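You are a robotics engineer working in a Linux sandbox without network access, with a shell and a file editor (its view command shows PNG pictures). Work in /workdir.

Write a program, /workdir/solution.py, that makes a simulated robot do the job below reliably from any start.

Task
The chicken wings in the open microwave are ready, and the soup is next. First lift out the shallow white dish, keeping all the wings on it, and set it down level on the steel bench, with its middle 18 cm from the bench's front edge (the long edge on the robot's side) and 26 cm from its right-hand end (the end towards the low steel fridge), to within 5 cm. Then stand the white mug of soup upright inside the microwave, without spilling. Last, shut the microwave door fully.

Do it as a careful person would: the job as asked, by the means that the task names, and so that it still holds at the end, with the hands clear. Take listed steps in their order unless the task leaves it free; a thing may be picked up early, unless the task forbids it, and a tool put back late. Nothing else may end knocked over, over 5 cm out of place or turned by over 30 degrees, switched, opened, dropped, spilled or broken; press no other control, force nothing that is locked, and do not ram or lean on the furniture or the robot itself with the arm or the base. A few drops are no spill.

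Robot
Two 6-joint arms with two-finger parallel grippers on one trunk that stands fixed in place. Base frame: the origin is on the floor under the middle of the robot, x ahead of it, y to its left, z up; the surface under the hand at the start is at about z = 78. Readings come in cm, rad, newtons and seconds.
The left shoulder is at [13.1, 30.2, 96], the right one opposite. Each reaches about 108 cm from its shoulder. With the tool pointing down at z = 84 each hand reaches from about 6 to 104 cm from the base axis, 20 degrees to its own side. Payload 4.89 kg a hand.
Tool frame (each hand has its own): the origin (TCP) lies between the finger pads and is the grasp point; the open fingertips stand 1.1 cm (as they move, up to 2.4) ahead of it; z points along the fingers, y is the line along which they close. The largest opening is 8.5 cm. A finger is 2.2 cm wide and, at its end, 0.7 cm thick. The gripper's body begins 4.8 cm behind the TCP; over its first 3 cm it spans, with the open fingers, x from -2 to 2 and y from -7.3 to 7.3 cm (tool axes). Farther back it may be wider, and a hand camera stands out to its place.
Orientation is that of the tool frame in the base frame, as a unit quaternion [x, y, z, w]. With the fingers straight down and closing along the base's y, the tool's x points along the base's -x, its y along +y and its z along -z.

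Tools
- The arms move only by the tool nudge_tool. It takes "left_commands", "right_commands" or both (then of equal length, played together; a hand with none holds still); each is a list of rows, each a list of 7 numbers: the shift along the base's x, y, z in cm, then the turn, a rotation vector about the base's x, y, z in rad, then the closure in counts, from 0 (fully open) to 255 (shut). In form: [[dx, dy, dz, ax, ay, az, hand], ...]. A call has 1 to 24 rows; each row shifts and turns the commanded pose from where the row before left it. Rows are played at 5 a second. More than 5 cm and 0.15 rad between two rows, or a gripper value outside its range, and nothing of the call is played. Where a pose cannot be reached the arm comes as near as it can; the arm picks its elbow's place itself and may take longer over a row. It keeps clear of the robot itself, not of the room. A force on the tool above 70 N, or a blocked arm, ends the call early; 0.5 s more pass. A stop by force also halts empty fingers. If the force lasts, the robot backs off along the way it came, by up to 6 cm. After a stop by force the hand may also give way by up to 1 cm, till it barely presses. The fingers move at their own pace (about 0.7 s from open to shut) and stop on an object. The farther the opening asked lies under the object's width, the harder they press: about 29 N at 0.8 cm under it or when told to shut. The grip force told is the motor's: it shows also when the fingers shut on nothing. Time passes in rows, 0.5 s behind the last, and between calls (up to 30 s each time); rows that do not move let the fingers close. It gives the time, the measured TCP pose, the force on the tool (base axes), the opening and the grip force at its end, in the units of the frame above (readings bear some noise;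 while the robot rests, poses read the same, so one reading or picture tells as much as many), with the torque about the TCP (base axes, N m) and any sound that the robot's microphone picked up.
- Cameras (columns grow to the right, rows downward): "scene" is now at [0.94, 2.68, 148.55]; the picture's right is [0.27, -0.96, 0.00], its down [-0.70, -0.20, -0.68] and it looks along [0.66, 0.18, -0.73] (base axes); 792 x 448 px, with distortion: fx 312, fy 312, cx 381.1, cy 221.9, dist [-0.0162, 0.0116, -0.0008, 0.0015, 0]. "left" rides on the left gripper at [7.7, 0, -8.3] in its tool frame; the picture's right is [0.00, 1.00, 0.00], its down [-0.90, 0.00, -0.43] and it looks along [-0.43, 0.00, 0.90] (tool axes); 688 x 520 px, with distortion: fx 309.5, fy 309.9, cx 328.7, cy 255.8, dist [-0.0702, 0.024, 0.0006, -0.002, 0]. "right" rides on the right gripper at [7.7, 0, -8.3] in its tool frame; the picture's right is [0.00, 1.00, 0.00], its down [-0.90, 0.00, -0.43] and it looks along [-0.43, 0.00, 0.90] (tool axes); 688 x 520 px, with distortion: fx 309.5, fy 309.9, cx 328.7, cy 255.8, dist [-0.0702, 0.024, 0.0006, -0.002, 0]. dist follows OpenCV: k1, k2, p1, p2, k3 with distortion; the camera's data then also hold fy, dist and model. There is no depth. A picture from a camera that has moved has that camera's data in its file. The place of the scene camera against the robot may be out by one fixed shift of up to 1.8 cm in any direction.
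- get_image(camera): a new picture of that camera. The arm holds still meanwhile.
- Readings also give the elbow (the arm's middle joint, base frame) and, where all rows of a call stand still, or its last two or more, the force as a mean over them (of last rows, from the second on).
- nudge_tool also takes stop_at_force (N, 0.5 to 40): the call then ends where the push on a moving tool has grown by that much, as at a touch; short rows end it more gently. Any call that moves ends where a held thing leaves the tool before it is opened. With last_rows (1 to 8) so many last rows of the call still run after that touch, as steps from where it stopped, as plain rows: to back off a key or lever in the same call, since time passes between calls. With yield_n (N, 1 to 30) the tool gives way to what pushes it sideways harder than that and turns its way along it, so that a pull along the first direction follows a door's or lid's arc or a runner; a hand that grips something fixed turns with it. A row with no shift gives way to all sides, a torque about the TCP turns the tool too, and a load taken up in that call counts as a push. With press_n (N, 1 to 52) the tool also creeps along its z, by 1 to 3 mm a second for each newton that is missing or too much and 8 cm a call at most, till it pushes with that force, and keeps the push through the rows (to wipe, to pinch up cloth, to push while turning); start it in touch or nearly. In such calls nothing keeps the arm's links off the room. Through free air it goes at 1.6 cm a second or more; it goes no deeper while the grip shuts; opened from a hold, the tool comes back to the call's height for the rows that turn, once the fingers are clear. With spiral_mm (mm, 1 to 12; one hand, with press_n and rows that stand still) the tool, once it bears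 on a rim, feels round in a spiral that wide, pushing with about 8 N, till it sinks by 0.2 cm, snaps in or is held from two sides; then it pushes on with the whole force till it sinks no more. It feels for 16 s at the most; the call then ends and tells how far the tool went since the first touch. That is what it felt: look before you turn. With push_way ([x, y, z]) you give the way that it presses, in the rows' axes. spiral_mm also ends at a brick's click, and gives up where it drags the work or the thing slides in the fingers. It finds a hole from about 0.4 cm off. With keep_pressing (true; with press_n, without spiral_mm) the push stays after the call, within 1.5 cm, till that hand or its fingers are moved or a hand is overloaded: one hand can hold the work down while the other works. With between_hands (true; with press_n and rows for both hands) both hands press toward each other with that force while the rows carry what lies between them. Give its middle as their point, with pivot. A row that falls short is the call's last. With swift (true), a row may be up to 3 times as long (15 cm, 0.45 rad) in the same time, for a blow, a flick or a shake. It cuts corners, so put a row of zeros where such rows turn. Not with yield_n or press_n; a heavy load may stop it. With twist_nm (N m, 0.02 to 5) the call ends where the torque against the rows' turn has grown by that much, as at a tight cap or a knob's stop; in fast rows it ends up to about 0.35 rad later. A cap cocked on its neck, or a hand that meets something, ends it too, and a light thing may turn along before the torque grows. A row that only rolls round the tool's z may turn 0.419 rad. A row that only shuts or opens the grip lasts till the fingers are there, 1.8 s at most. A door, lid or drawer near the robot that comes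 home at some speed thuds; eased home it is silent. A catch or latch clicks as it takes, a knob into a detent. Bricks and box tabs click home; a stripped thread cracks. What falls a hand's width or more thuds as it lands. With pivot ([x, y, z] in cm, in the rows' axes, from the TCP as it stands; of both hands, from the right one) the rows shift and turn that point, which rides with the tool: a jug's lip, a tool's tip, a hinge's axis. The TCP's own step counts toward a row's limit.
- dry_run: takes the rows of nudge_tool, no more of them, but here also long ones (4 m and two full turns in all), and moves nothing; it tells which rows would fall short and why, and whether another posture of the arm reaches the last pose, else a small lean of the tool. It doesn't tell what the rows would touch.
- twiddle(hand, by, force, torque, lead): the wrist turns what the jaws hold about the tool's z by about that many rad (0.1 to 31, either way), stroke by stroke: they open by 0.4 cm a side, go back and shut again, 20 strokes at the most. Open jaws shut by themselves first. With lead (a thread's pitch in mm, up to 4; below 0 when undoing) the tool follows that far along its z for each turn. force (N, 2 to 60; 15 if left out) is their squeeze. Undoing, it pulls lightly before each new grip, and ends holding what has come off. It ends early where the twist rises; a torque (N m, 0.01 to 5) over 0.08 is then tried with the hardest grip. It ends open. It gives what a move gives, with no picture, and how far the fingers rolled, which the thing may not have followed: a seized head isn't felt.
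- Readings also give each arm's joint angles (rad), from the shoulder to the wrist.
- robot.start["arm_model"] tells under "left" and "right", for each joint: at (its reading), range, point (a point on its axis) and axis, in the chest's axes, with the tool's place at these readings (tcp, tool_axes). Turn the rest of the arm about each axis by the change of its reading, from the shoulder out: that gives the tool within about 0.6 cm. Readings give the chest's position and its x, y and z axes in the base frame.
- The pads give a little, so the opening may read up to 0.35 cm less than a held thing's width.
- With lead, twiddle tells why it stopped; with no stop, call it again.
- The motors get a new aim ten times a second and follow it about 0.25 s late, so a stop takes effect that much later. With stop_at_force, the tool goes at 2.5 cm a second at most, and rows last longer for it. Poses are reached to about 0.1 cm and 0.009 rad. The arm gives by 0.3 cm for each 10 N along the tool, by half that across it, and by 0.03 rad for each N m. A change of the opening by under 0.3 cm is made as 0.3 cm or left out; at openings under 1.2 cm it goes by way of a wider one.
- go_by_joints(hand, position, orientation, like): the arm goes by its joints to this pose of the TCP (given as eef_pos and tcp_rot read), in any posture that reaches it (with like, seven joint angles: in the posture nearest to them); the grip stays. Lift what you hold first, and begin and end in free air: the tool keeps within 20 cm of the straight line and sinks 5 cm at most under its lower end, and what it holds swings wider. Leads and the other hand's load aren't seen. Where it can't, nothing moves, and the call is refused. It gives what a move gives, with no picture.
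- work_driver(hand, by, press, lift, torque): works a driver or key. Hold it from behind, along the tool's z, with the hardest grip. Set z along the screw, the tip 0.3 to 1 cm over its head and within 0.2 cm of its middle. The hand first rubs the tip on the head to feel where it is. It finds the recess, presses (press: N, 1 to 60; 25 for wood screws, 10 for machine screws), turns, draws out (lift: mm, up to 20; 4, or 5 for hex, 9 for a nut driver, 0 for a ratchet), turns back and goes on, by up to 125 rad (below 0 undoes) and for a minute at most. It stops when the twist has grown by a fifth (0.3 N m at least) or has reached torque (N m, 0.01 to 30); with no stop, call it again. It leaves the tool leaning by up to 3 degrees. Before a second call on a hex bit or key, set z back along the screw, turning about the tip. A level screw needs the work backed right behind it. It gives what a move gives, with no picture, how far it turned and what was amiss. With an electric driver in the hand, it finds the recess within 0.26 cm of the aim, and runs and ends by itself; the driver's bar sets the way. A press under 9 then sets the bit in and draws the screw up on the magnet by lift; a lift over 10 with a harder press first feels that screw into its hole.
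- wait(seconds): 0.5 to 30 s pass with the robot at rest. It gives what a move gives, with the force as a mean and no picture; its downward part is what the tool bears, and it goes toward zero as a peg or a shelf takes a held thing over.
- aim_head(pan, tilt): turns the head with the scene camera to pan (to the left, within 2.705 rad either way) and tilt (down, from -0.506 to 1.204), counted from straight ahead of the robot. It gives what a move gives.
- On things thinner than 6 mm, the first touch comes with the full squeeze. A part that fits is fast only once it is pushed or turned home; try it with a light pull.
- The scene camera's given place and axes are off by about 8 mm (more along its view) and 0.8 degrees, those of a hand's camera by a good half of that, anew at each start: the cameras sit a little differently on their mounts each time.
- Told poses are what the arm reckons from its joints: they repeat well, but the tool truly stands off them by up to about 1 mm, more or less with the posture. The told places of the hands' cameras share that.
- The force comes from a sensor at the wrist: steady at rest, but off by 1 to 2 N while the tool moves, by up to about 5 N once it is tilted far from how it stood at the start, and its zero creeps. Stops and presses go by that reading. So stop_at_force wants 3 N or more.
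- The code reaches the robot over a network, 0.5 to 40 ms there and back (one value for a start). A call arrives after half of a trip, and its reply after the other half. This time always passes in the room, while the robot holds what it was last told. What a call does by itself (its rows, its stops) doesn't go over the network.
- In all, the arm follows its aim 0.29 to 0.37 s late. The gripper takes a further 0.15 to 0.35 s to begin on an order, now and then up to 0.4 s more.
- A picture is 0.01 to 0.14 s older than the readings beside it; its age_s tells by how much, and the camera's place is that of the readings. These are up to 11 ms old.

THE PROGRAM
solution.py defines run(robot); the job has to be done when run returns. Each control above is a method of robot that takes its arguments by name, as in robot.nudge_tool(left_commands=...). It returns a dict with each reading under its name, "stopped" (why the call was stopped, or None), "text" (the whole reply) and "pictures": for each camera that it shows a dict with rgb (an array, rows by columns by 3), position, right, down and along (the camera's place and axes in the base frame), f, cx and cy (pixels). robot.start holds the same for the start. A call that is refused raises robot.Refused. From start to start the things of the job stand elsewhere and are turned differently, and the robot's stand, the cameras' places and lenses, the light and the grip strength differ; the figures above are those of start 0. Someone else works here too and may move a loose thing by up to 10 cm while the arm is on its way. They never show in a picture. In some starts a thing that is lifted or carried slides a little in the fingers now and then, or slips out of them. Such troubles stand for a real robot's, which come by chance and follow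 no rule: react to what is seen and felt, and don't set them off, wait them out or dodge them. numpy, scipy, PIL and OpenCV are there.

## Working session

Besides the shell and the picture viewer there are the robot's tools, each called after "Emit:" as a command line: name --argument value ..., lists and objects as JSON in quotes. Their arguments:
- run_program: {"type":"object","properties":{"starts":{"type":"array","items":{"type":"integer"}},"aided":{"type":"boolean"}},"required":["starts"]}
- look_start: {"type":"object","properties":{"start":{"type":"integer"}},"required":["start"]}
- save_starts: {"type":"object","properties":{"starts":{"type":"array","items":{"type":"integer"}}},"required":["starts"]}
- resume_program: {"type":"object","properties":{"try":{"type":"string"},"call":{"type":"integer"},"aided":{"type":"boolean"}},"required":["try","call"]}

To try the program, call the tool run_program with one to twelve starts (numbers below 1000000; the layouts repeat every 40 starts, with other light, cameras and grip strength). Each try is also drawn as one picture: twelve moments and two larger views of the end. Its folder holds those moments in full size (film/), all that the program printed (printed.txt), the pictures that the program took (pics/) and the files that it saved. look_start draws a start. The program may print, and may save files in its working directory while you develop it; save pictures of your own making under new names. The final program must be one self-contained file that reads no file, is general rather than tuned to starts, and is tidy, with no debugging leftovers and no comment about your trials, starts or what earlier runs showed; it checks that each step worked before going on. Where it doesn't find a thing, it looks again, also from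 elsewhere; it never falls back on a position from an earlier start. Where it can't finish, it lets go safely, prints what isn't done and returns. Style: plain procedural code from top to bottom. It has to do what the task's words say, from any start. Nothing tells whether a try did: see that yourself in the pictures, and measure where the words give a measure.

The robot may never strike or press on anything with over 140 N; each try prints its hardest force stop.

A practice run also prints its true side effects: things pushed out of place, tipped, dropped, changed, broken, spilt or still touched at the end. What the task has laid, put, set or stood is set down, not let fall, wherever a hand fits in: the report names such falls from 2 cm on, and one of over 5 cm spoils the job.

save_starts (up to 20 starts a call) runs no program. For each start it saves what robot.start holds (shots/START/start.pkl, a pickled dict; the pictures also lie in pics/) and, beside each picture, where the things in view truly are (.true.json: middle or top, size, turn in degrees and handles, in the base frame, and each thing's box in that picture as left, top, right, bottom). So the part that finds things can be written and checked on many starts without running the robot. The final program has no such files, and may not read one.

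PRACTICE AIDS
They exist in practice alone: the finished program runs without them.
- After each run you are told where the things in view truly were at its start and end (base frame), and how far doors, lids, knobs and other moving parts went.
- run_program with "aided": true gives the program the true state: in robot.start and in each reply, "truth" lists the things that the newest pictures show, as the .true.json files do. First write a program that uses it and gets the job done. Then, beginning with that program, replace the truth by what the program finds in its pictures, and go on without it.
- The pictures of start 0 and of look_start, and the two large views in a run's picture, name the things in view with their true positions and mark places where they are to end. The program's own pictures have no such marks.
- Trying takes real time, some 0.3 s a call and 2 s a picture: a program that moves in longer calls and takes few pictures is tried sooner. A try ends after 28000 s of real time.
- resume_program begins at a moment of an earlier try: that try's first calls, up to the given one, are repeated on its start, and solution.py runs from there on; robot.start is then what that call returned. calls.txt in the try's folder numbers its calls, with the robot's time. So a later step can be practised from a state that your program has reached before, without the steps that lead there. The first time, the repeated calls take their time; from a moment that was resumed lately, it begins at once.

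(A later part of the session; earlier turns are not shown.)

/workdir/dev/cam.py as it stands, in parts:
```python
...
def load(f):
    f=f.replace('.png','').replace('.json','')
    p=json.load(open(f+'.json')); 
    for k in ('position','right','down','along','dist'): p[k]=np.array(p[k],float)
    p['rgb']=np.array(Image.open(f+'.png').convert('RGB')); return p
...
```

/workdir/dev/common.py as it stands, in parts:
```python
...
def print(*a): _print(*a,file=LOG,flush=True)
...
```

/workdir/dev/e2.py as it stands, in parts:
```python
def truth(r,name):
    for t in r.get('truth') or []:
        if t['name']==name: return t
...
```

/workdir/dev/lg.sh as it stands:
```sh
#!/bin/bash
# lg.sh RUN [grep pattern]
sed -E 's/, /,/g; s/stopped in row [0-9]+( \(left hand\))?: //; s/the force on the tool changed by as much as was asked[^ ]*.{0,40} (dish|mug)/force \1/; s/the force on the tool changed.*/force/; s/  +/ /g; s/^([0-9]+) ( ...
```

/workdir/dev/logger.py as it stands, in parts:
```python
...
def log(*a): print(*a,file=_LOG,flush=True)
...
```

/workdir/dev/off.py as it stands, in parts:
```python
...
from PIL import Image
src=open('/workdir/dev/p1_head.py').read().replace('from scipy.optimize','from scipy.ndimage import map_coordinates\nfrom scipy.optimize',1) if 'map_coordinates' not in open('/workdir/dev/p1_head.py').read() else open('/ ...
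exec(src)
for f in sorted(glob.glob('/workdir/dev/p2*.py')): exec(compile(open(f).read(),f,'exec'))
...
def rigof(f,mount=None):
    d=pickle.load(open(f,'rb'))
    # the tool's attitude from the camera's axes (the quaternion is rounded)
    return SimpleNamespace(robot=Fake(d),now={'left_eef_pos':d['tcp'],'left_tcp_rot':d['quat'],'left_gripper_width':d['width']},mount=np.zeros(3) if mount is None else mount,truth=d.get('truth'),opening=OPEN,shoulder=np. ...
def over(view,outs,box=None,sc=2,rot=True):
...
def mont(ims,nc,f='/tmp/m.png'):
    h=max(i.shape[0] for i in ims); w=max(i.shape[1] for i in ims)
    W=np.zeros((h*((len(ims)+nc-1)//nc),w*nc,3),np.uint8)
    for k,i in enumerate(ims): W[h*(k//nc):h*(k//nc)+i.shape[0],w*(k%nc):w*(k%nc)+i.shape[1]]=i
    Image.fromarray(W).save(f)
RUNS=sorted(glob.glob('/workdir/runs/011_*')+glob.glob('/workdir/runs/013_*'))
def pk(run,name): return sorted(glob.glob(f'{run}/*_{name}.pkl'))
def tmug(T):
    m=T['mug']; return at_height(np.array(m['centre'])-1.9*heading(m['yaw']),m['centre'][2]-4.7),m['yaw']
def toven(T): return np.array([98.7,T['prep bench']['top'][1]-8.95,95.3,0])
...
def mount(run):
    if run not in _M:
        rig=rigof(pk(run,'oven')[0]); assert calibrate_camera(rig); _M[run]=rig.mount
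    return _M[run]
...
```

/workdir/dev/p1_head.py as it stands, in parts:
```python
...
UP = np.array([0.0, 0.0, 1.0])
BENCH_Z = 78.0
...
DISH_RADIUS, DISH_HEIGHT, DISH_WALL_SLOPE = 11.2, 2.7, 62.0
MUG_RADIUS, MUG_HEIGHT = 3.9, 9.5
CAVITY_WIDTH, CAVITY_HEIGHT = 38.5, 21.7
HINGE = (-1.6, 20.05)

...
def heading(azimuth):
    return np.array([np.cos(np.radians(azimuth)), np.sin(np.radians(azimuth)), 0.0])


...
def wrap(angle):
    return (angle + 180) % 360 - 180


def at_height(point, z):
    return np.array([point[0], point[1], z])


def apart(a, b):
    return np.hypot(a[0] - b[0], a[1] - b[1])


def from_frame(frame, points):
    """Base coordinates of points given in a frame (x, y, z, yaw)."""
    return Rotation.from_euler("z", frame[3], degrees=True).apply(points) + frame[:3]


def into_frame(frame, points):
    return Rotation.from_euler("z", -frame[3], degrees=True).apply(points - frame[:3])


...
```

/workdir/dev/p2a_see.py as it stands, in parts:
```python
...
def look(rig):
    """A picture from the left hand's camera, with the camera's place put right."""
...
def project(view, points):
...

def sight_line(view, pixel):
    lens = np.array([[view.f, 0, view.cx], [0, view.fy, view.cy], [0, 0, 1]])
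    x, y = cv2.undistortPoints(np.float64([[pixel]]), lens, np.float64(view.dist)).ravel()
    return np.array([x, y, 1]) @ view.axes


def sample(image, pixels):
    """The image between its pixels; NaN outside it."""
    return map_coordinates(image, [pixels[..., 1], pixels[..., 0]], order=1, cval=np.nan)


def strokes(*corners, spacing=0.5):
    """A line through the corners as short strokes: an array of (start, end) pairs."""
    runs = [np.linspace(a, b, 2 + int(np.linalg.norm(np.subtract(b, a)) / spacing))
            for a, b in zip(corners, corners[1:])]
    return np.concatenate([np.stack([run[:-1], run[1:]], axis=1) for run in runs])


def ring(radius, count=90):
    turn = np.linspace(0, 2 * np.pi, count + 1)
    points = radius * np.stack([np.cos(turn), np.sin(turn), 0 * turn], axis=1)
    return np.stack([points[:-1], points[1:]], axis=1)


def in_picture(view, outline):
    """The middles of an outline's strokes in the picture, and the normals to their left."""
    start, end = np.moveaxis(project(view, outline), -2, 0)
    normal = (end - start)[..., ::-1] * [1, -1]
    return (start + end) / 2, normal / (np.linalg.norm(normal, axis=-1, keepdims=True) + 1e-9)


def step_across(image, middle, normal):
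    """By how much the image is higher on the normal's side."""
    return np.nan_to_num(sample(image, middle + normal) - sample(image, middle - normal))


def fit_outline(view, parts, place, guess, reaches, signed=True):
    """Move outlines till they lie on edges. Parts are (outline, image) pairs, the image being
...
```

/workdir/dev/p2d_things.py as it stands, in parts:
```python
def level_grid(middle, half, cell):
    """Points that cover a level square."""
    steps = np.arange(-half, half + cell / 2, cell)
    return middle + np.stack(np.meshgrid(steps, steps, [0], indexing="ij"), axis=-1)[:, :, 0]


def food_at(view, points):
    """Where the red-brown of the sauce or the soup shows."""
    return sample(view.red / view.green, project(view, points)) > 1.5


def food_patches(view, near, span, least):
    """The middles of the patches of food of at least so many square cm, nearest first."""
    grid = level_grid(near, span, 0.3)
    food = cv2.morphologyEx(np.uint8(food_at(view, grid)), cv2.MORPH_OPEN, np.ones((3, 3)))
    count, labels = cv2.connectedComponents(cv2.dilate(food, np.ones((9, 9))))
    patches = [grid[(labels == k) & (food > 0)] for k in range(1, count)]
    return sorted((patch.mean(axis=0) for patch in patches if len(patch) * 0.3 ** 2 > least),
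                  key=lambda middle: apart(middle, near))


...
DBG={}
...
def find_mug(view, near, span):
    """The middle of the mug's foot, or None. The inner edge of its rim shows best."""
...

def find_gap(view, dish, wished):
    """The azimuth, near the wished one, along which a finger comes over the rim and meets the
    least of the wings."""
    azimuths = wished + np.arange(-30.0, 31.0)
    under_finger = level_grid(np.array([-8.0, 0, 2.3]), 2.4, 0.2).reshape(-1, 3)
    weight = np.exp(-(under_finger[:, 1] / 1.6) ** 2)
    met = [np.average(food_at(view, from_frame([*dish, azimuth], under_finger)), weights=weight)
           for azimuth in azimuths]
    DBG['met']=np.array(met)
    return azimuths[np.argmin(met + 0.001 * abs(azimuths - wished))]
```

View /tmp/m.png

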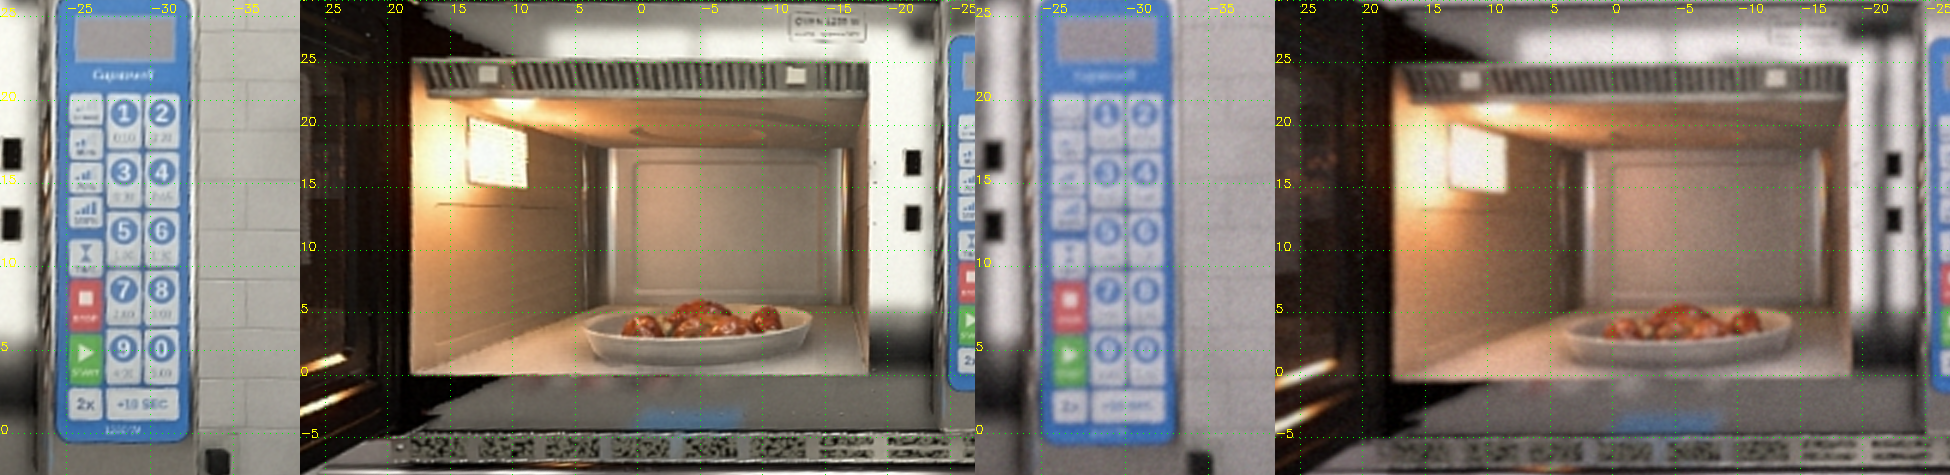

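```bash
cd /workdir; python3 - <<'E'
s=open('dev/p2a_see.py').read()
a=s.index('def sight_line'); b=s.index('def sample')
s=s[:a]+'''def sight_lines(view, pixels):
    lens = np.array([[view.f, 0, view.cx], [0, view.fy, view.cy], [0, 0, 1]])
    flat = cv2.undistortPoints(np.float64(pixels).reshape(-1, 1, 2), lens, np.float64(view.dist))
    return cv2.convertPointsToHomogeneous(flat)[:, 0] @ view.axes


'''+s[b:]
open('dev/p2a_see.py','w').write(s)
s=open('dev/p1_head.py').read()
s=s.replace('from scipy.optimize','from scipy.ndimage import map_coordinates\nfrom scipy.optimize',1)
s=s.replace('CAVITY_WIDTH, CAVITY_HEIGHT = 38.5, 21.7\n','CAVITY_HALF_WIDTH = 18.1\nPANEL_X, PANEL_Y, PANEL_Z = -2.6, (-31.8, -23.8), (-0.65, 26.3)\n')
open('dev/p1_head.py','w').write(s)
E
cat > dev/p2c_room.py <<'E'


def find_panel(view):
    """The middle of the microwave's keypad, a blue patch round a green key, or None."""
    blue = np.uint8(view.blue > 1.45 * view.red)
    green = view.green > 1.25 * np.maximum(view.red, view.blue)
    blue = cv2.morphologyEx(blue | green, cv2.MORPH_CLOSE, np.ones((5, 5)))
    patches = cv2.findContours(blue, cv2.RETR_EXTERNAL, cv2.CHAIN_APPROX_NONE)[0]
    for patch in sorted(patches, key=cv2.contourArea, reverse=True)[:5]:
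        inside = cv2.drawContours(np.zeros_like(blue), [patch], 0, 1, cv2.FILLED) > 0
        if inside.sum() > 1000 and 0.01 < green[inside].mean() < 0.1:
            lines = sight_lines(view, patch)
            lines /= np.linalg.norm(lines[:, :2], axis=1, keepdims=True)
            distance = np.ptp(PANEL_Z) / np.ptp(lines[:, 2])
            return view.position + distance * (lines.min(axis=0) + lines.max(axis=0)) / 2
    return None


def find_oven(view):
    """The microwave's frame, from the outlines of its keypad and its lit cavity, or None."""
    panel = find_panel(view)
    if panel is None:
        return None
    (right, left), (low, high), side = PANEL_Y, PANEL_Z, CAVITY_HALF_WIDTH
    keypad = np.concatenate([strokes((PANEL_X, *a), (PANEL_X, *b), spacing=0.3) for a, b in (
        [(left - 1, low), (right + 1, low)], [(right, low + 1), (right, high - 1)],
        [(right + 1, high), (left - 1, high)], [(left, high - 1), (left, low + 1)])])
    cavity = strokes((0, side, 20), (0, side, 0), (0, -side, 0), (0, -side, 20))
    parts = [(keypad, view.blue - view.red), (cavity, 2 * view.red - 1.5 * view.blue)]
    middle = [PANEL_X, np.mean(PANEL_Y), np.mean(PANEL_Z)]
    fits = [fit_outline(view, parts, from_frame,
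                        np.array([*(panel - from_frame([0, 0, 0, yaw], middle)), yaw]), (9, 5, 3, 2))
            for yaw in (-12, -4, 4, 12)]
    oven, share = max(fits, key=lambda fit: fit[1])
    DBG.update(share=share,panel=panel,parts=parts)
    return oven if share > 0.7 else None
E
cat > /tmp/t6.py <<'E'
exec(open('/workdir/dev/off.py').read())
ims=[];R=[]
for name in ('oven','door'):
  E=[]
  for run in RUNS:
    rig=rigof(pk(run,name)[0],mount(run)); v=look(rig); t=toven(rig.truth)
    o=find_oven(v)
    if o is None: print('miss',run,DBG.get('share'),DBG.get('panel')); continue
    E.append([*(o-t),DBG['share'],*(DBG['panel']-from_frame(t,[PANEL_X,np.mean(PANEL_Y),np.mean(PANEL_Z)]))])
    if name=='oven': ims.append(over(v,[(from_frame(o,p.reshape(-1,3)),(0,255,0)) for p,_ in DBG['parts']],(50,20,460,290),sc=2))
  E=np.array(E)
  if len(E): print(name,E if name=='oven' else '',E.mean(0),E.std(0),sep='\n')
if ims: mont(ims[:2],2)
E
python3 /tmp/t6.py
```

```text
oven
[[-0.53 -0.54  0.65  1.1   0.96 -0.65 -0.29  0.56]
 [-0.52 -0.81  0.32  0.54  0.93 -0.86 -0.64  0.4 ]
 [-0.58 -1.1   0.07  0.6   0.92 -0.9  -0.94  0.16]
 [-0.74 -0.53 -0.17  1.46  0.91 -0.71 -0.39 -0.1 ]
 [-0.7  -0.56  0.32  1.24  0.93 -0.81 -0.35  0.33]
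 [-0.51 -0.95  0.3   0.77  0.96 -0.81 -0.73  0.24]
 [-0.49 -0.99  0.11  0.63  0.98 -0.9  -0.77  0.05]
 [-0.54 -0.55  0.12  1.17  0.96 -0.85 -0.27  0.1 ]
 [-0.4  -1.06  0.44  0.48  0.98 -0.88 -0.78  0.37]
 [-0.65 -0.61  0.01  0.52  0.88 -0.79 -0.42 -0.16]
 [-0.55 -0.79  0.21  0.82  0.92 -0.88 -0.51  0.1 ]
 [-0.57 -1.03 -0.11  0.82  0.86 -0.79 -0.89 -0.08]
 [-0.53 -0.7   0.42  0.76  0.95 -0.76 -0.45  0.29]]
[-0.56 -0.79  0.21  0.84  0.93 -0.82 -0.57  0.17]
[0.09 0.21 0.22 0.3  0.03 0.07 0.22 0.21]
door

[-0.5  -0.78  0.22  1.1   0.83 -0.69 -0.64  0.22]
[0.33 0.21 0.18 0.71 0.06 0.08 0.2  0.17]
```

```bash
cd /workdir; cat > /tmp/t7.py <<'E'
exec(open('/workdir/dev/off.py').read())
(right, left), (low, high), side = PANEL_Y, PANEL_Z, CAVITY_HALF_WIDTH
X=PANEL_X
edges={'low':([(X,left-1,low),(X,right+1,low)],0,2),'right':([(X,right,low+1),(X,right,high-1)],0,1),'high':([(X,right+1,high),(X,left-1,high)],0,2),'left':([(X,left,high-1),(X,left,low+1)],0,1),
'cl':([(0,side,20),(0,side,1)],1,1),'cf':([(0,side-1,0),(0,1-side,0)],1,2),'cr':([(0,-side,1),(0,-side,20)],1,1)}
for name in ('oven','door'):
  out={k:[] for k in edges}
  for run in RUNS:
    rig=rigof(pk(run,name)[0],mount(run)); v=look(rig); t=toven(rig.truth)
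    for k,(e,im,ax) in edges.items():
        img=[v.blue-v.red,2*v.red-1.5*v.blue][im]
        d,q=fit_outline(v,[(strokes(*e,spacing=.3),img)],lambda d,p: from_frame(t,p+d*np.eye(3)[ax]),np.zeros(1),(8,4,2))
        out[k].append((e[0][ax]+d[0],q))
  for k in out: a=np.array(out[k]); print(name,k,np.median(a,0),a.std(0)[0].round(2))
E
python3 /tmp/t7.py
```

```text
oven low [-0.49  0.95] 0.21
oven right [-32.57   1.  ] 0.3
oven high [26.51  0.95] 0.2
oven left [-24.65   1.  ] 0.21
oven cl [17.85  1.  ] 0.3
oven cf [0.13 0.95] 0.27
oven cr [-18.68   0.83] 0.66
door low [-0.4   0.95] 0.18
door right [-31.96   0.33] 0.31
door high [26.51  0.95] 0.18
door left [-24.37   0.87] 0.34
door cl [17.86  1.  ] 0.32
door cf [0.05 1.  ] 0.23
door cr [-18.29   0.56] 0.21
```

```bash
cd /workdir; for r in runs/011_* runs/013_*; do echo $r $(grep -c click $r/log.txt) $(grep -E 'click|thud' $r/log.txt | cut -c1-60,200-260 | head -2); done; dev/lg.sh 013_start19 shut_door | cut -c1-150
sed -i 's/^CAVITY_HALF_WIDTH = 18.1/CAVITY_Y = (-18.4, 17.9)/; s/^PANEL_X, PANEL_Y, PANEL_Z = .*/PANEL_X, PANEL_Y, PANEL_Z = -2.6, (-32.5, -24.6), (-0.5, 26.5)/; s/^HINGE = .*/HINGE, DOOR_WIDTH, DOOR_Z, DOOR_THICKNESS = (-1.6, 20.05), 44.0, (-5.0, 30.7), 3.0/' dev/p1_head.py
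python3 - <<'E'
s=open('/workdir/dev/p2c_room.py').read()
s=s.replace("(right, left), (low, high), side = PANEL_Y, PANEL_Z, CAVITY_HALF_WIDTH","(right, left), (low, high) = PANEL_Y, PANEL_Z")
s=s.replace("    cavity = strokes((0, side, 20), (0, side, 0), (0, -side, 0), (0, -side, 20))","    right, left = CAVITY_Y\n    cavity = strokes((0, left, 20), (0, left, 0), (0, right, 0), (0, right, 20))")
s+='''

def door_frame(oven, angle):
    return np.array([*from_frame(oven, [*HINGE, 0]), oven[3] - angle])


def find_door_angle(view, oven):
    """How far the door stands open, from the outline of its black inner face, or None."""
    (low, high), x = DOOR_Z, DOOR_THICKNESS / 2
    face = strokes((x, -8, high), (x, -DOOR_WIDTH, high), (x, -DOOR_WIDTH, low), (x, -8, low))
    angles = np.arange(25.0, 110.0, 0.5)
    faces = np.array([from_frame(door_frame(oven, angle), face.reshape(-1, 3)) for angle in angles])
    middle, normal = in_picture(view, faces.reshape(len(angles), -1, 2, 3))
    votes = np.tanh(step_across(np.log(view.light), middle, 6 * normal)).mean(axis=1)
    DBG.update(votes=votes,face=face,angles=angles)
    return angles[votes.argmax()] if votes.max() > 0.25 else None
'''
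open('/workdir/dev/p2c_room.py','w').write(s)
E
python3 /tmp/t6.py | tail -6
cat > /tmp/t8.py <<'E'
exec(open('/workdir/dev/off.py').read())
ims=[]
for run in RUNS:
    rig=rigof(pk(run,'oven')[0],mount(run)); o=find_oven(look(rig))
    rig=rigof(pk(run,'door')[0],mount(run)); v=look(rig)
    a=find_door_angle(v,o); vo=DBG['votes']; an=DBG['angles']
    print(run[-8:],a,rig.truth['microwave door']['now'],vo.max().round(2),vo[abs(an-85)>6].max().round(2),vo.min().round(2),an[vo.argmin()])
    ims.append(over(v,[(from_frame(door_frame(toven(rig.truth),85),DBG['face'].reshape(-1,3)),(0,255,0))],sc=1))
mont(ims[:2],2)
E
python3 /tmp/t8.py
```

```text
runs/011_start1 1 98 feel/shut_door 222.5 p [93.04, 19.28, 122.74] F [-4.8, -1, 79.4]-94/0 mug[110.3, 32.0, 100.1]14/0
runs/011_start3 1 82 feel/shut_door 199.1 p [92.98, 39.32, 122.73] F [-5.3, 0.8, 79.4]-73/0 mug[110.3, 52.2, 100.1]17/0
runs/011_start8 1 82 feel/shut_door 198.8 p [92.95, 19.25, 122.73] F [-4.5, -2, 79.4]-95/0 mug[110.2, 32.3, 100.1]17/0
runs/013_start12 1 81 feel/shut_door 191.8 p [93.0, 19.25, 122.7] F [-5.6, 0.4,79.4]-95/0 mug[110.2, 32.2, 100.1]16/0
runs/013_start13 1 82 feel/shut_door 194.3 p [92.91, 29.4, 122.68] F [-5.1, 1.2, 79.4]-86/0 mug[110.3, 42.3, 100.1]17/0
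runs/013_start14 1 94 feel/shut_door 210.8 p [92.98, 19.29, 122.79] F [-6.0, 0. 79.4]-94/0 mug[110.2, 32.3, 100.1]17/0
runs/013_start18 1 82 feel/shut_door 196.0 p [92.97, 24.41, 122.69] F [-3.5, -11, 79.4]-89/0 mug[110.2, 37.2, 100.1]17/0
runs/013_start19 1 84 feel/shut_door 199.0 p [92.99, 29.28, 122.72] F [-6.1, 0., 79.4]-87/0 mug[110.3, 42.1, 100.1]17/0
runs/013_start21 1 83 feel/shut_door 192.7 p [93.0, 19.29, 122.73] F [-5.3, 0.6 79.4]-95/0 mug[110.2, 32.1, 100.1]17/0
runs/013_start31 1 82 feel/shut_door 191.2 p [93.02, 29.46, 122.74] F [-4.3, 2.5, 79.4]-84/0 mug[110.3, 42.1, 100.1]16/0
runs/013_start32 1 82 feel/shut_door 195.2 p [92.99, 19.31, 122.71] F [-3.1, -0, 79.4]-94/0 mug[110.4, 32.2, 100.1]17/0
runs/013_start6 1 84 feel/shut_door 197.1 p [92.97, 19.28, 122.68] F [-8.0, 2. 79.4]-94/0 mug[110.4, 32.2, 100.1]17/0
runs/013_start9 1 82 feel/shut_door 192.9 p [93.0, 19.31, 122.79] F [-5.7, 0.879.4]-92/0 mug[110.3, 32.1, 100.1]17/0
78 shut_door 177.4 p [50.76,36.09,135.24] F [-0.7,0.8,1.2] w 0.0 gf 18.5 dish[41.1,14.9,79.4]-87/0 mug[110.3,42.1,100.1]17/0
79 shut_door 180.8 p [60.41,69.76,136.76] F [-1.1,1.1,1.5] w 0.0 gf 18.0 dish[41.1,14.9,79.4]-87/0 mug[110.3,42.1,100.1]17/0
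80 shut_door 182.6 p [60.4,69.7,122.7] F [-1.7,1.1,2.5] w 0.0 gf 18.1 dish[41.1,14.9,79.4]-87/0 mug[110.3,42.1,100.1]17/0
81 shut_door 185.0 p [60.92,64.09,122.69] F [-1.5,1.6,2.7] w 0.0 gf 18.2 dish[41.1,14.9,79.4]-87/0 mug[110.3,42.1,100.1]17/0
82 shut_door/run 190.5 p [72.06,38.62,122.69] F [-1.7,1.3,2.3] w 0.0 gf 18.4 dish[41.1,14.9,79.4]-87/0 mug[110.3,42.1,100.1]17/0
83 shut_door/run 194.5 p [90.03,29.6,122.63] F [-2.0,0.7,2.2] w 0.0 gf 18.3 dish[41.1,14.9,79.4]-87/0 mug[110.3,42.1,100.1]17/0
84 feel:shut_door 199.0 p [92.99,29.28,122.72] F [-6.1,0.3,0.5] w 0.0 gf 18.1 STOP force mug[110.3,42.1,100.1]17/0
85 shut_door 200.8 p [78.1,29.32,122.66] F [-1.2,1.0,1.9] w 0.0 gf 17.8 dish[41.1,14.9,79.4]-87/0 mug[110.3,42.1,100.1]17/0
[-0.09 -0.06  0.1  -0.29  0.84 -0.73  0.15 -0.  ]
[0.09 0.22 0.23 0.39 0.04 0.07 0.22 0.21]
door

[-0.05 -0.03  0.13 -0.34  0.85 -0.61  0.09  0.05]
[0.1  0.21 0.2  0.38 0.06 0.08 0.2  0.17]
1_start1 None 85.0 0.08 0.07 -0.51 89.5
1_start3 None 85.0 0.08 0.07 -0.49 90.5
1_start8 None 85.0 0.07 0.06 -0.49 90.5
_start12 None 85.0 0.07 0.07 -0.51 90.5
_start13 None 85.0 0.08 0.08 -0.53 90.5
_start14 None 85.0 0.08 0.08 -0.52 90.5
_start18 None 85.0 0.07 0.07 -0.46 90.5
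_start19 None 85.0 0.08 0.08 -0.52 89.5
_start21 None 85.0 0.09 0.06 -0.5 90.0
_start31 None 85.0 0.06 0.06 -0.48 89.0
_start32 None 85.0 0.07 0.07 -0.5 89.5
3_start6 None 82.5 0.07 0.07 -0.48 88.0
3_start9 None 85.0 0.09 0.07 -0.48 90.0
```

View /tmp/m.png

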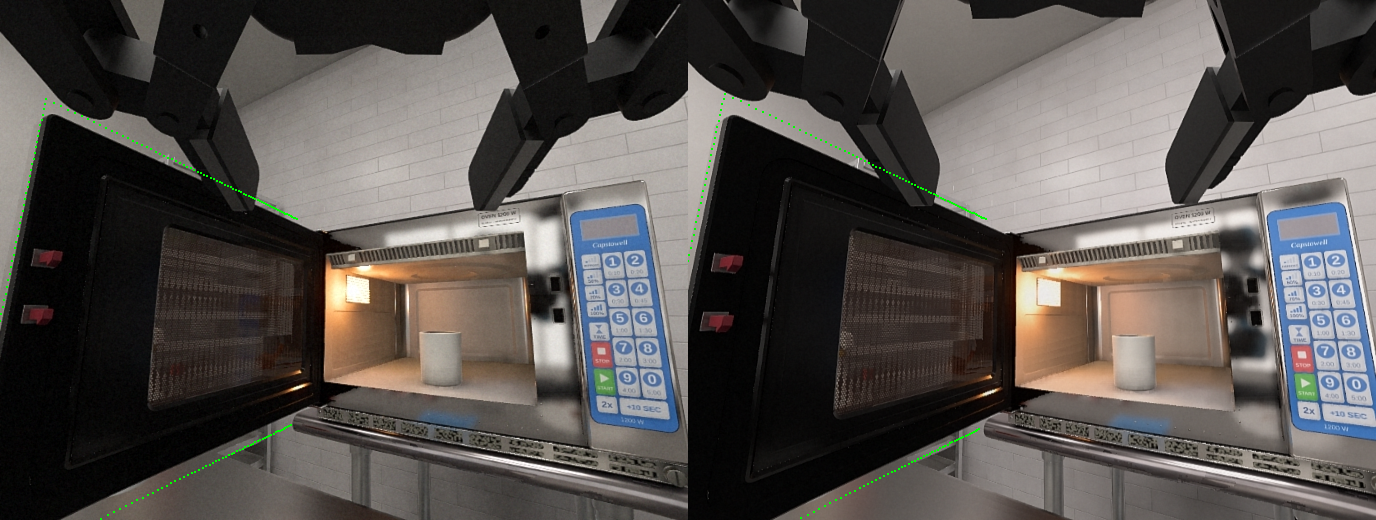

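```bash
cd /workdir; cat > /tmp/t9.py <<'E'
exec(open('/workdir/dev/off.py').read())
E=[]
for run in RUNS:
    rig=rigof(pk(run,'door')[0],mount(run)); v=look(rig); D=door_frame(toven(rig.truth),85)
    face=strokes((0,-8,-5),(0,-44,-5),(0,-44,30.7),(0,-8,30.7))
    def place(p,P):
        P=P.copy(); P[:,0]+=p[0]; P[:,2]+=p[1]; P[:,1]*=1+p[2]/44; return from_frame(D,P)
    p,q=fit_outline(v,[(face,np.log(v.light))],place,np.array([-1.,0,0]),(15,8,4,2)); E.append([*p,q])
E=np.array(E); print(np.median(E,0),E.std(0))
E
python3 /tmp/t9.py
cat > /tmp/t10.py <<'E'
exec(open('/workdir/dev/off.py').read())
ims=[]
for run in RUNS[:12:2]:
    rig=rigof(pk(run,'hover')[0],mount(run)); v=look(rig); by=rig.truth['prep bench']['top'][1]
    c=0.12; x=np.arange(70,15,-c); y=np.arange(by+0,by-75,-c)
    P=np.stack(np.broadcast_arrays(x[:,None],y[None],78.),-1)
    u=np.float32(project(v,P)); im=cv2.remap(v.rgb,u[...,0],u[...,1],cv2.INTER_CUBIC)
    im[int((70-24.5)/c),::8]=(0,255,0); im[::8,int(64/c)]=(0,255,0)
    ims.append(im)
mont(ims,3)
E
python3 /tmp/t10.py
```

```text
[-1.26  0.12 -1.09  0.64] [0.4  0.23 0.65 0.12]
```

View /tmp/m.png

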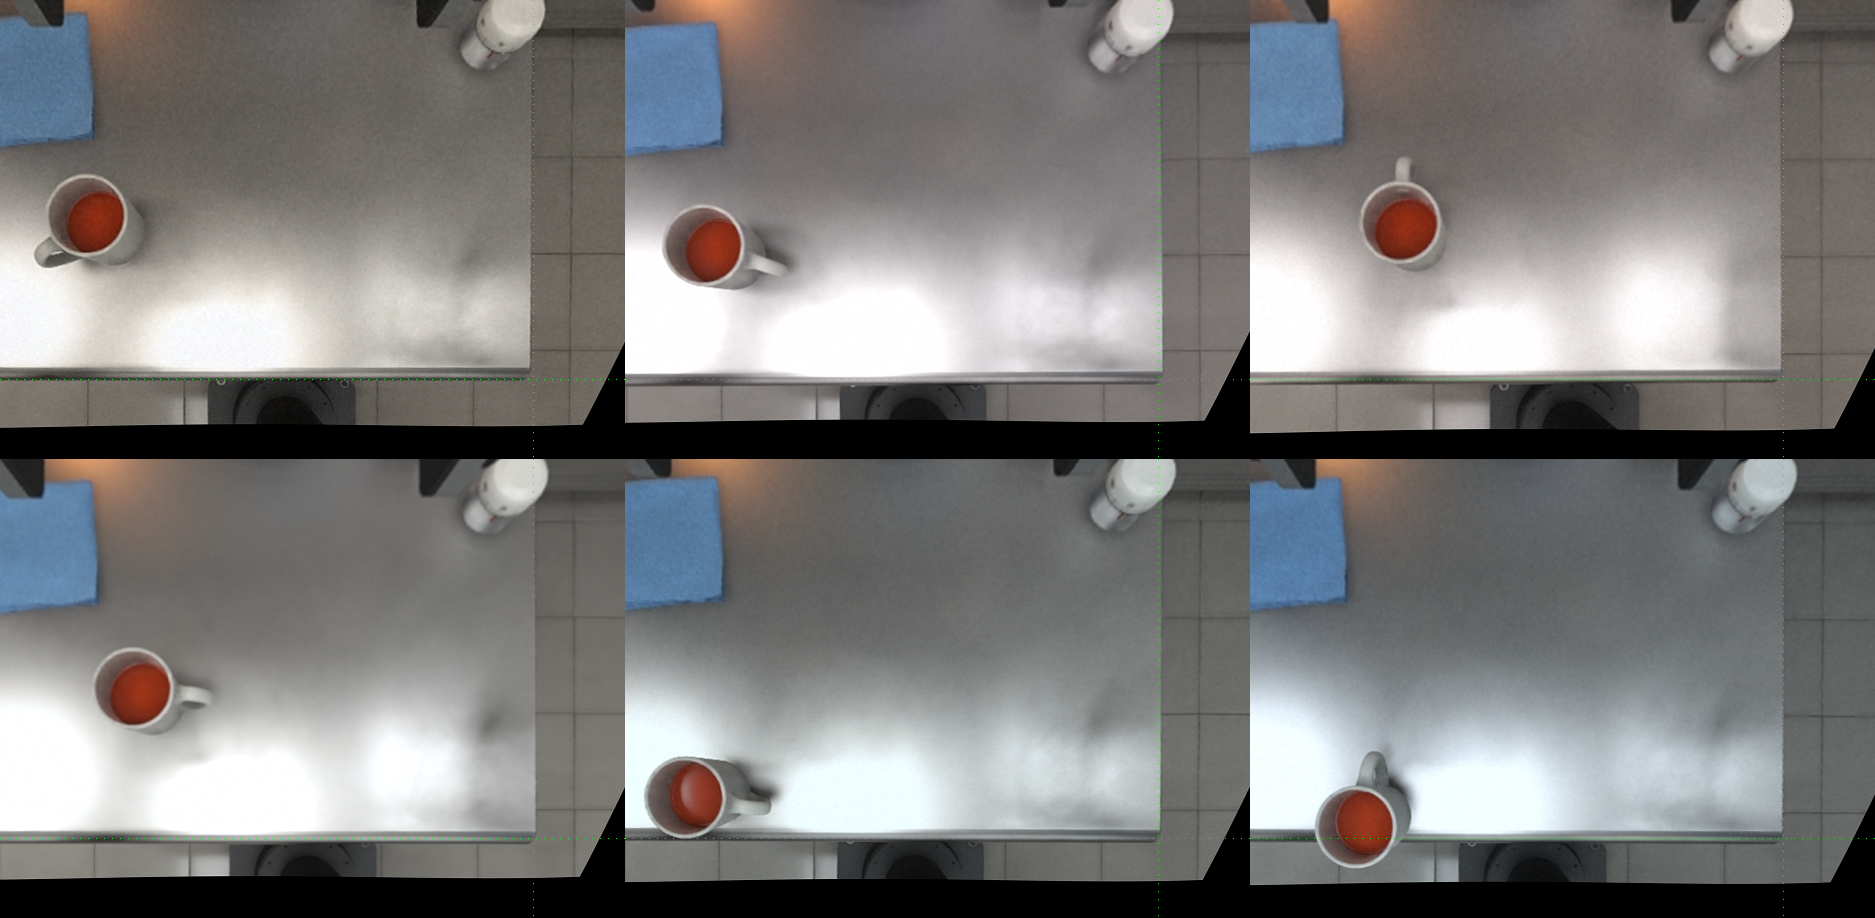

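```bash
cd /workdir; python3 - <<'E'
s=open('/workdir/dev/p2c_room.py').read()
a=s.index('def find_door_angle')
s=s[:a]+'''def find_door_angle(view, oven):
    """How far the door stands open, from the outline of its black inside, or None."""
    (low, high), x, end = DOOR_Z, DOOR_FACE, -DOOR_WIDTH
    face = strokes((x, -8, low), (x, end, low), (x, end, high), (x, -8, high))
    angles = np.arange(25.0, 110.0, 0.5)
    middle, normal = in_picture(view, np.array([from_frame(door_frame(oven, angle), face)
                                                for angle in angles]))
    votes = np.tanh(step_across(np.log(view.light), middle, 6 * normal)).mean(axis=1)
    DBG.update(votes=votes,face=face,angles=angles)
    return angles[votes.argmax()] if votes.max() > 0.3 else None


def find_bench(view):
    """A frame at the bench's front right corner, or None. The flat top shows brighter than the
    floor beside it and than its rounded front, which is 1 cm deep."""
    front, end = strokes((1, 1, 0), (1, 40, 0), spacing=2), strokes((25, 0, 0), (2, 0, 0), spacing=1)
    below = at_height(view.position, BENCH_Z)
    corners = level_grid(below + [0, -30, 0], 24, 0.6).reshape(-1, 1, 1, 3)
    best = (0, None)
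    for yaw in np.arange(-12.0, 13.0, 1.5):
        votes = 1
        for edge in (front, end):
            middle, normal = in_picture(view, corners + from_frame([0, 0, 0, yaw], edge))
            steps = step_across(view.light, middle, 3 * normal)
            votes = votes * np.maximum(np.tanh(steps / 0.1).mean(axis=1), 0)
        best = max(best, (votes.max(), [*corners[votes.argmax(), 0, 0, :2], yaw]), key=lambda b: b[0])
    DBG.update(best=best)
    if best[0] < 0.4:
        return None
    (x, y, yaw), share = fit_outline(
        view, [(front, view.light), (end, view.light)],
        lambda values, points: from_frame([*values[:2], BENCH_Z, values[2]], points), best[1], (5, 3))
    DBG.update(share=share)
    return np.array([x, y, BENCH_Z, yaw]) if share > 0.6 else None
'''
open('/workdir/dev/p2c_room.py','w').write(s)
s=open('dev/p1_head.py').read()
s=s.replace("HINGE, DOOR_WIDTH, DOOR_Z, DOOR_THICKNESS = (-1.6, 20.05), 44.0, (-5.0, 30.7), 3.0","HINGE, DOOR_FACE, DOOR_WIDTH, DOOR_Z = (-1.6, 20.05), -1.4, 43.0, (-4.9, 30.8)")
s=s.replace('''    return Rotation.from_euler("z", frame[3], degrees=True).apply(points) + frame[:3]''','''    return points @ np.array([heading(frame[3]), heading(frame[3] + 90), UP]) + frame[:3]''')
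s=s.replace('''    return Rotation.from_euler("z", -frame[3], degrees=True).apply(points - frame[:3])''','''    return from_frame([0, 0, 0, -frame[3]], points - frame[:3])''')
open('dev/p1_head.py','w').write(s)
E
cat >> dev/p2d_things.py <<'E'


def handle_votes(view, mug):
    """For each degree of azimuth, how plainly both sides of the mug's handle show there."""
    bow = np.array([(4.7, 0, 8.1), (5.8, 0, 8.2), (6.8, 0, 7.5), (7.2, 0, 6.4)])
    sides = np.array([strokes(*(bow + [0, y, 0]), spacing=0.3) for y in (-0.6, 0.6)])
    sides = np.array([from_frame([*mug, azimuth], sides) for azimuth in range(360)])
    middle, normal = in_picture(view, sides)
    steps = np.max([abs(step_across(view.light, middle + k * normal, normal)) for k in (-1, 0, 1)], axis=0)
    rim = np.float32(project(view, ring(MUG_RADIUS + 0.2)[:, 0] + mug + MUG_HEIGHT * UP))
    hidden = cv2.fillConvexPoly(np.zeros(view.light.shape), np.int32(rim.round()), 1)
    shows = sample(hidden, middle) < 0.5
    plain = (np.tanh(steps / 0.05) * shows).sum(axis=2) / (shows.sum(axis=2) + 1)
    return plain.prod(axis=1)
E
cat > /tmp/t11.py <<'E'
exec(open('/workdir/dev/off.py').read())
import time
for run in RUNS:
    rig=rigof(pk(run,'oven')[0],mount(run)); o=find_oven(look(rig)); by=rig.truth['prep bench']['top'][1]
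    rig=rigof(pk(run,'door')[0],mount(run)); a=find_door_angle(look(rig),o); dv=DBG['votes'].max()
    rig=rigof(pk(run,'hover')[0],mount(run)); v=look(rig); t0=time.time(); b=find_bench(v); t0=time.time()-t0
    out=[]
    for name in ('hover','bench','spot','mug24','mug16'):
        rig=rigof(pk(run,name)[0],mount(run)); v=look(rig); t,h=tmug(rig.truth); m=find_mug(v,t,8)
        if m is None: out.append(name[:1]+' -'); continue
        vo=handle_votes(v,m); k=vo.argmax(); far=abs(wrap(np.arange(360)-h))>30
        out.append('%s %+4d %.2f/%.2f'%(name[:1],wrap(k-h),vo[~far].max(),vo[far].max()))
    print(run[-7:],a,'%.2f'%dv,'bench',None if b is None else b-[24.5,by-64,78,0],'%.2f %.2f %.1fs'%(DBG['best'][0],DBG['share'],t0),'|',*out)
E
python3 /tmp/t11.py
```

```text
_start1 84.0 0.69 bench None 0.12 1.00 1.1s | h   +0 0.83/0.13 b   -1 0.40/0.21 s +166 0.02/0.16 m   +0 0.31/0.14 m   -1 0.24/0.13
_start3 84.5 0.63 bench None 0.10 0.95 1.1s | h  +12 0.75/0.55 b - s - m  +19 0.79/0.65 m  +16 0.65/0.59
_start8 84.5 0.58 bench None 0.13 1.00 1.1s | h   +0 0.79/0.18 b   +0 0.81/0.26 s - m   +0 0.79/0.29 m  +33 0.39/0.43
start12 84.5 0.64 bench None 0.08 1.00 1.1s | h   +0 0.85/0.37 b   +0 0.75/0.35 s   +0 0.79/0.13 m   +1 0.48/0.16 m -158 0.10/0.15
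start13 84.0 0.74 bench None 0.10 1.00 1.1s | h   +1 0.79/0.06 b - s   +0 0.50/0.10 m   +0 0.84/0.10 m   +0 0.77/0.07
start14 83.5 0.71 bench None 0.16 1.00 1.2s | h   -1 0.81/0.40 b -123 0.19/0.22 s - m   -1 0.62/0.07 m   +0 0.49/0.23
start18 84.0 0.59 bench None 0.11 1.00 1.1s | h   +0 0.82/0.07 b - s - m   +0 0.79/0.37 m   +0 0.79/0.33
start19 84.5 0.66 bench None 0.13 1.00 1.2s | h   -1 0.79/0.43 b - s - m   -1 0.76/0.53 m   +0 0.77/0.22
start21 84.0 0.64 bench None 0.12 1.00 1.2s | h   +0 0.69/0.61 b - s - m   +0 0.85/0.63 m -142 0.61/0.63
start31 83.0 0.70 bench None 0.11 1.00 1.2s | h   -2 0.79/0.68 b - s - m   -1 0.81/0.36 m   -1 0.74/0.29
start32 83.5 0.67 bench None 0.11 1.00 1.2s | h +108 0.72/0.85 b - s - m   +0 0.85/0.33 m   -1 0.80/0.30
_start6 81.0 0.69 bench None 0.12 1.00 1.2s | h   +0 0.82/0.48 b - s - m   -2 0.73/0.61 m   -1 0.79/0.41
_start9 83.5 0.61 bench None 0.14 1.00 1.2s | h   +1 0.53/0.19 b   +1 0.33/0.31 s - m   +0 0.57/0.10 m   +1 0.58/0.07
```

```bash
cd /workdir; python3 - <<'E'
import json,glob,numpy as np
out=[]
for k in range(40):
    import pickle
    T={}
    for f in glob.glob(f'shots/{k}/pics/*.true.json'):
        d=json.load(open(f)); d=d if isinstance(d,list) else d.get('things',d.get('truth'))
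        for t in d: T[t['name']]=t
    if 'mug' in T and 'prep bench' in T:
        m=T['mug']; by=T['prep bench']['top'][1]; y=np.radians(m['yaw'])
        out.append((k,int(by),round(m['centre'][0]-1.9*np.cos(y)),round(m['centre'][1]-1.9*np.sin(y)-by),int(m['yaw'])))
    else: out.append((k,None))
print(out)
E
python3 - <<'E'
s=open('/workdir/dev/p2c_room.py').read()
s=s.replace("strokes((1, 1, 0), (1, 40, 0), spacing=2), strokes((25, 0, 0), (2, 0, 0), spacing=1)","strokes((1, 40, 0), (1, 1, 0), spacing=2), strokes((2, 0, 0), (25, 0, 0), spacing=1)")
s=s.replace("6 * normal)","3 * normal)")
open('/workdir/dev/p2c_room.py','w').write(s)
E
python3 /tmp/t11.py | cut -d'|' -f1
```

```text
[(0, 48, 38, -18, 42), (1, 43, 41, -14, 124), (2, 43, 47, -17, -152), (3, 63, 27, 7, 91), (4, 53, 46, -7, 82), (5, 43, 29, -19, 27), (6, 43, 31, -7, -125), (7, 43, 51, -17, -157), (8, 43, 39, -13, -108), (9, 43, 40, -14, 64), (10, 53, 35, -6, 169), (11, 43, 53, -19, 1), (12, 43, 57, -16, -79), (13, 53, 41, -20, 0), (14, 43, 37, -7, 66), (15, 43, 41, -20, 118), (16, 43, 43, -17, -67), (17, 43, 42, -13, -60), (18, 48, 41, -18, -93), (19, 53, 33, -3, -178), (20, 43, 31, -10, 57), (21, 43, 30, -11, -101), (22, 48, 41, -13, -58), (23, 43, 33, -12, 180), (24, 53, 42, -12, -20), (25, 48, 33, -13, 26), (26, 43, 31, -17, 107), (27, 43, 41, -13, -176), (28, 43, 38, -19, 36), (29, 53, 38, -7, -121), (30, 43, 39, -11, 156), (31, 53, 30, -9, -40), (32, 43, 27, -15, -7), (33, 53, 36, -6, 3), (34, 43, 42, -16, -6), (35, 48, 36, -7, 3), (36, 43, 37, -20, 62), (37, 48, 43, -9, 65), (38, 53, 35, -9, 46), (39, 43, 42, -12, 146)]
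_start1 84.0 0.63 bench [-0.78  0.44  0.   -0.14] 0.80 1.00 1.2s 
_start3 84.5 0.54 bench [-0.87 -0.19  0.    0.26] 0.95 0.95 1.2s 
_start8 84.5 0.51 bench [ 0.01 -0.47  0.    0.47] 0.84 1.00 1.2s 
start12 85.0 0.60 bench [0.04 0.35 0.   0.82] 0.81 1.00 1.2s 
start13 84.5 0.69 bench [-1.    0.32  0.    0.18] 0.87 1.00 1.1s 
start14 84.5 0.68 bench [0.14 0.01 0.   0.16] 0.84 1.00 1.2s 
start18 84.5 0.56 bench [-0.11 -0.22  0.    0.19] 0.79 1.00 1.2s 
start19 84.5 0.65 bench [0.02 0.53 0.   0.25] 0.88 1.00 1.1s 
start21 84.5 0.59 bench [ 0.02 -0.15  0.   -0.2 ] 0.77 1.00 1.2s 
start31 83.5 0.67 bench [-0.2   0.62  0.   -0.06] 0.90 1.00 1.2s 
start32 84.0 0.65 bench [-0.15  0.16  0.   -0.16] 0.80 1.00 1.2s 
_start6 81.5 0.60 bench [-0.16 -0.27  0.    0.46] 0.87 1.00 1.2s 
_start9 84.5 0.59 bench [ 0.13  0.3   0.   -0.17] 0.88 1.00 1.2s 
```

```bash
cd /workdir; python3 - <<'E'
s=open('dev/p2d_things.py').read()
a=s.index('def food_patches'); b=s.index('def find_gap')
s=s[:a]+'''def food_patches(view, near, span, least, most):
    """The middles of the patches of food with an area between two limits, nearest first."""
    grid = level_grid(near, span, 0.3)
    food = cv2.morphologyEx(np.uint8(food_at(view, grid)), cv2.MORPH_OPEN, np.ones((3, 3)))
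    count, labels = cv2.connectedComponents(cv2.dilate(food, np.ones((9, 9))))
    patches = [grid[(labels == k) & (food > 0)] for k in range(1, count)]
    return sorted((patch.mean(axis=0) for patch in patches if least < len(patch) * 0.09 < most),
                  key=lambda middle: apart(middle, near))


def find_rim(view, image, radius, height, near, signed=True, least=0.5):
    """The foot of a round thing that stands within 4 cm of a place, from its rim, or None."""
    grid, rim = level_grid(near, 4, 0.2).reshape(-1, 3), ring(radius) + height * UP
    steps = step_across(image, *in_picture(view, grid[:, None, None] + rim))
    votes = np.tanh((steps if signed else abs(steps)) / 0.04).mean(axis=1)
    foot, share = fit_outline(view, [(rim, image)], np.add, grid[votes.argmax()], (4, 3, 2), signed)
    DBG.update(share=share, vote=votes.max(), foot=foot)
    return foot if share > least and abs(foot[2] - near[2]) < 1.5 else None


def find_dish_rim(view, near, lamp_lit):
    """Under the microwave's lamp the rim is brighter than all round it; elsewhere the steel
    may outshine it."""
    return find_rim(view, view.blue, DISH_RADIUS, DISH_HEIGHT - 0.25, near, lamp_lit)


def find_mug_rim(view, near):
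    """The inner edge of the rim shows best, against the dark inside."""
    return find_rim(view, -view.green, MUG_RADIUS - 0.34, MUG_HEIGHT, near, least=0.7)


def find_dish(view, near, lamp_lit):
    for wings in food_patches(view, near + DISH_HEIGHT * UP, 25, 60, 400):
        dish = find_dish_rim(view, at_height(wings, near[2]), lamp_lit)
        if dish is not None:
            return dish
    return None


def find_mug(view, near, span):
    for soup in food_patches(view, near + 6.5 * UP, span, 3, 60):
        mug = find_mug_rim(view, at_height(soup, near[2]))
        if mug is not None:
            return mug
    return None


'''+s[b:]
s+='''

def find_free_spot(view, oven):
    """A piece of bare steel before the microwave, as near as may be to its middle, or None."""
    smooth = [cv2.GaussianBlur(np.log(shade), (0, 0), 1.5) for shade in (view.red, view.blue)]
    sharp = np.max([abs(cv2.Laplacian(shade, -1, ksize=5)) for shade in smooth], axis=0)
    square = level_grid(np.zeros(3), 7, 0.25)
    disc = square[np.linalg.norm(square, axis=-1) < 7]
    wished = at_height(from_frame(oven, [-26.7, -10, 0]), BENCH_Z)
    DBG['sharp']=sharp
    for spot in sorted(level_grid(wished, 4, 2).reshape(-1, 3), key=lambda s: apart(s, wished)):
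        if np.mean(sample(sharp, project(view, spot + disc)) < 0.3) > 0.99:
            return spot
    return None
'''
open('dev/p2d_things.py','w').write(s)
E
sed -i '1i DBG={}' dev/p2a_see.py
cat > /tmp/t12.py <<'E'
exec(open('/workdir/dev/off.py').read())
ims=[]
for run in RUNS:
    rig=rigof(pk(run,'spot')[0],mount(run)); v=look(rig); o=toven(rig.truth)
    s=find_free_spot(v,o); w=at_height(from_frame(o,[-26.7,-10,0]),78)
    g=level_grid(w,16,.1)[::-1,::-1]; sh=sample(DBG['sharp'],project(v,g)); r=np.linalg.norm(g-w,axis=-1)
    print(run[-7:],None if s is None else s-w,np.nanpercentile(sh[r<5],[50,99,100]))
    u=np.float32(project(v,g)); im=cv2.remap(v.rgb,u[...,0],u[...,1],cv2.INTER_CUBIC); im[sh>0.3]=(255,0,0); im[abs(r-7)<.06]=(0,255,0); ims.append(im)
mont(ims[:10],5)
E
python3 /tmp/t12.py
```

```text
_start1 None [0.16 0.53 0.69]
_start3 [-2.  0.  0.] [0.08 0.26 0.33]
_start8 [-2.  0.  0.] [0.07 0.23 0.31]
start12 None [0.12 0.36 0.46]
start13 None [0.11 0.33 0.49]
start14 [-2.  0.  0.] [0.06 0.19 0.23]
start18 [-2.  0.  0.] [0.05 0.17 0.28]
start19 [0. 2. 0.] [0.08 0.28 0.5 ]
start21 [-2.  0.  0.] [0.08 0.25 0.34]
start31 [-2.  0.  0.] [0.07 0.24 0.28]
start32 [0. 2. 0.] [0.09 0.3  0.4 ]
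_start6 None [0.15 0.47 0.64]
_start9 [-2.  0.  0.] [0.08 0.24 0.35]
```

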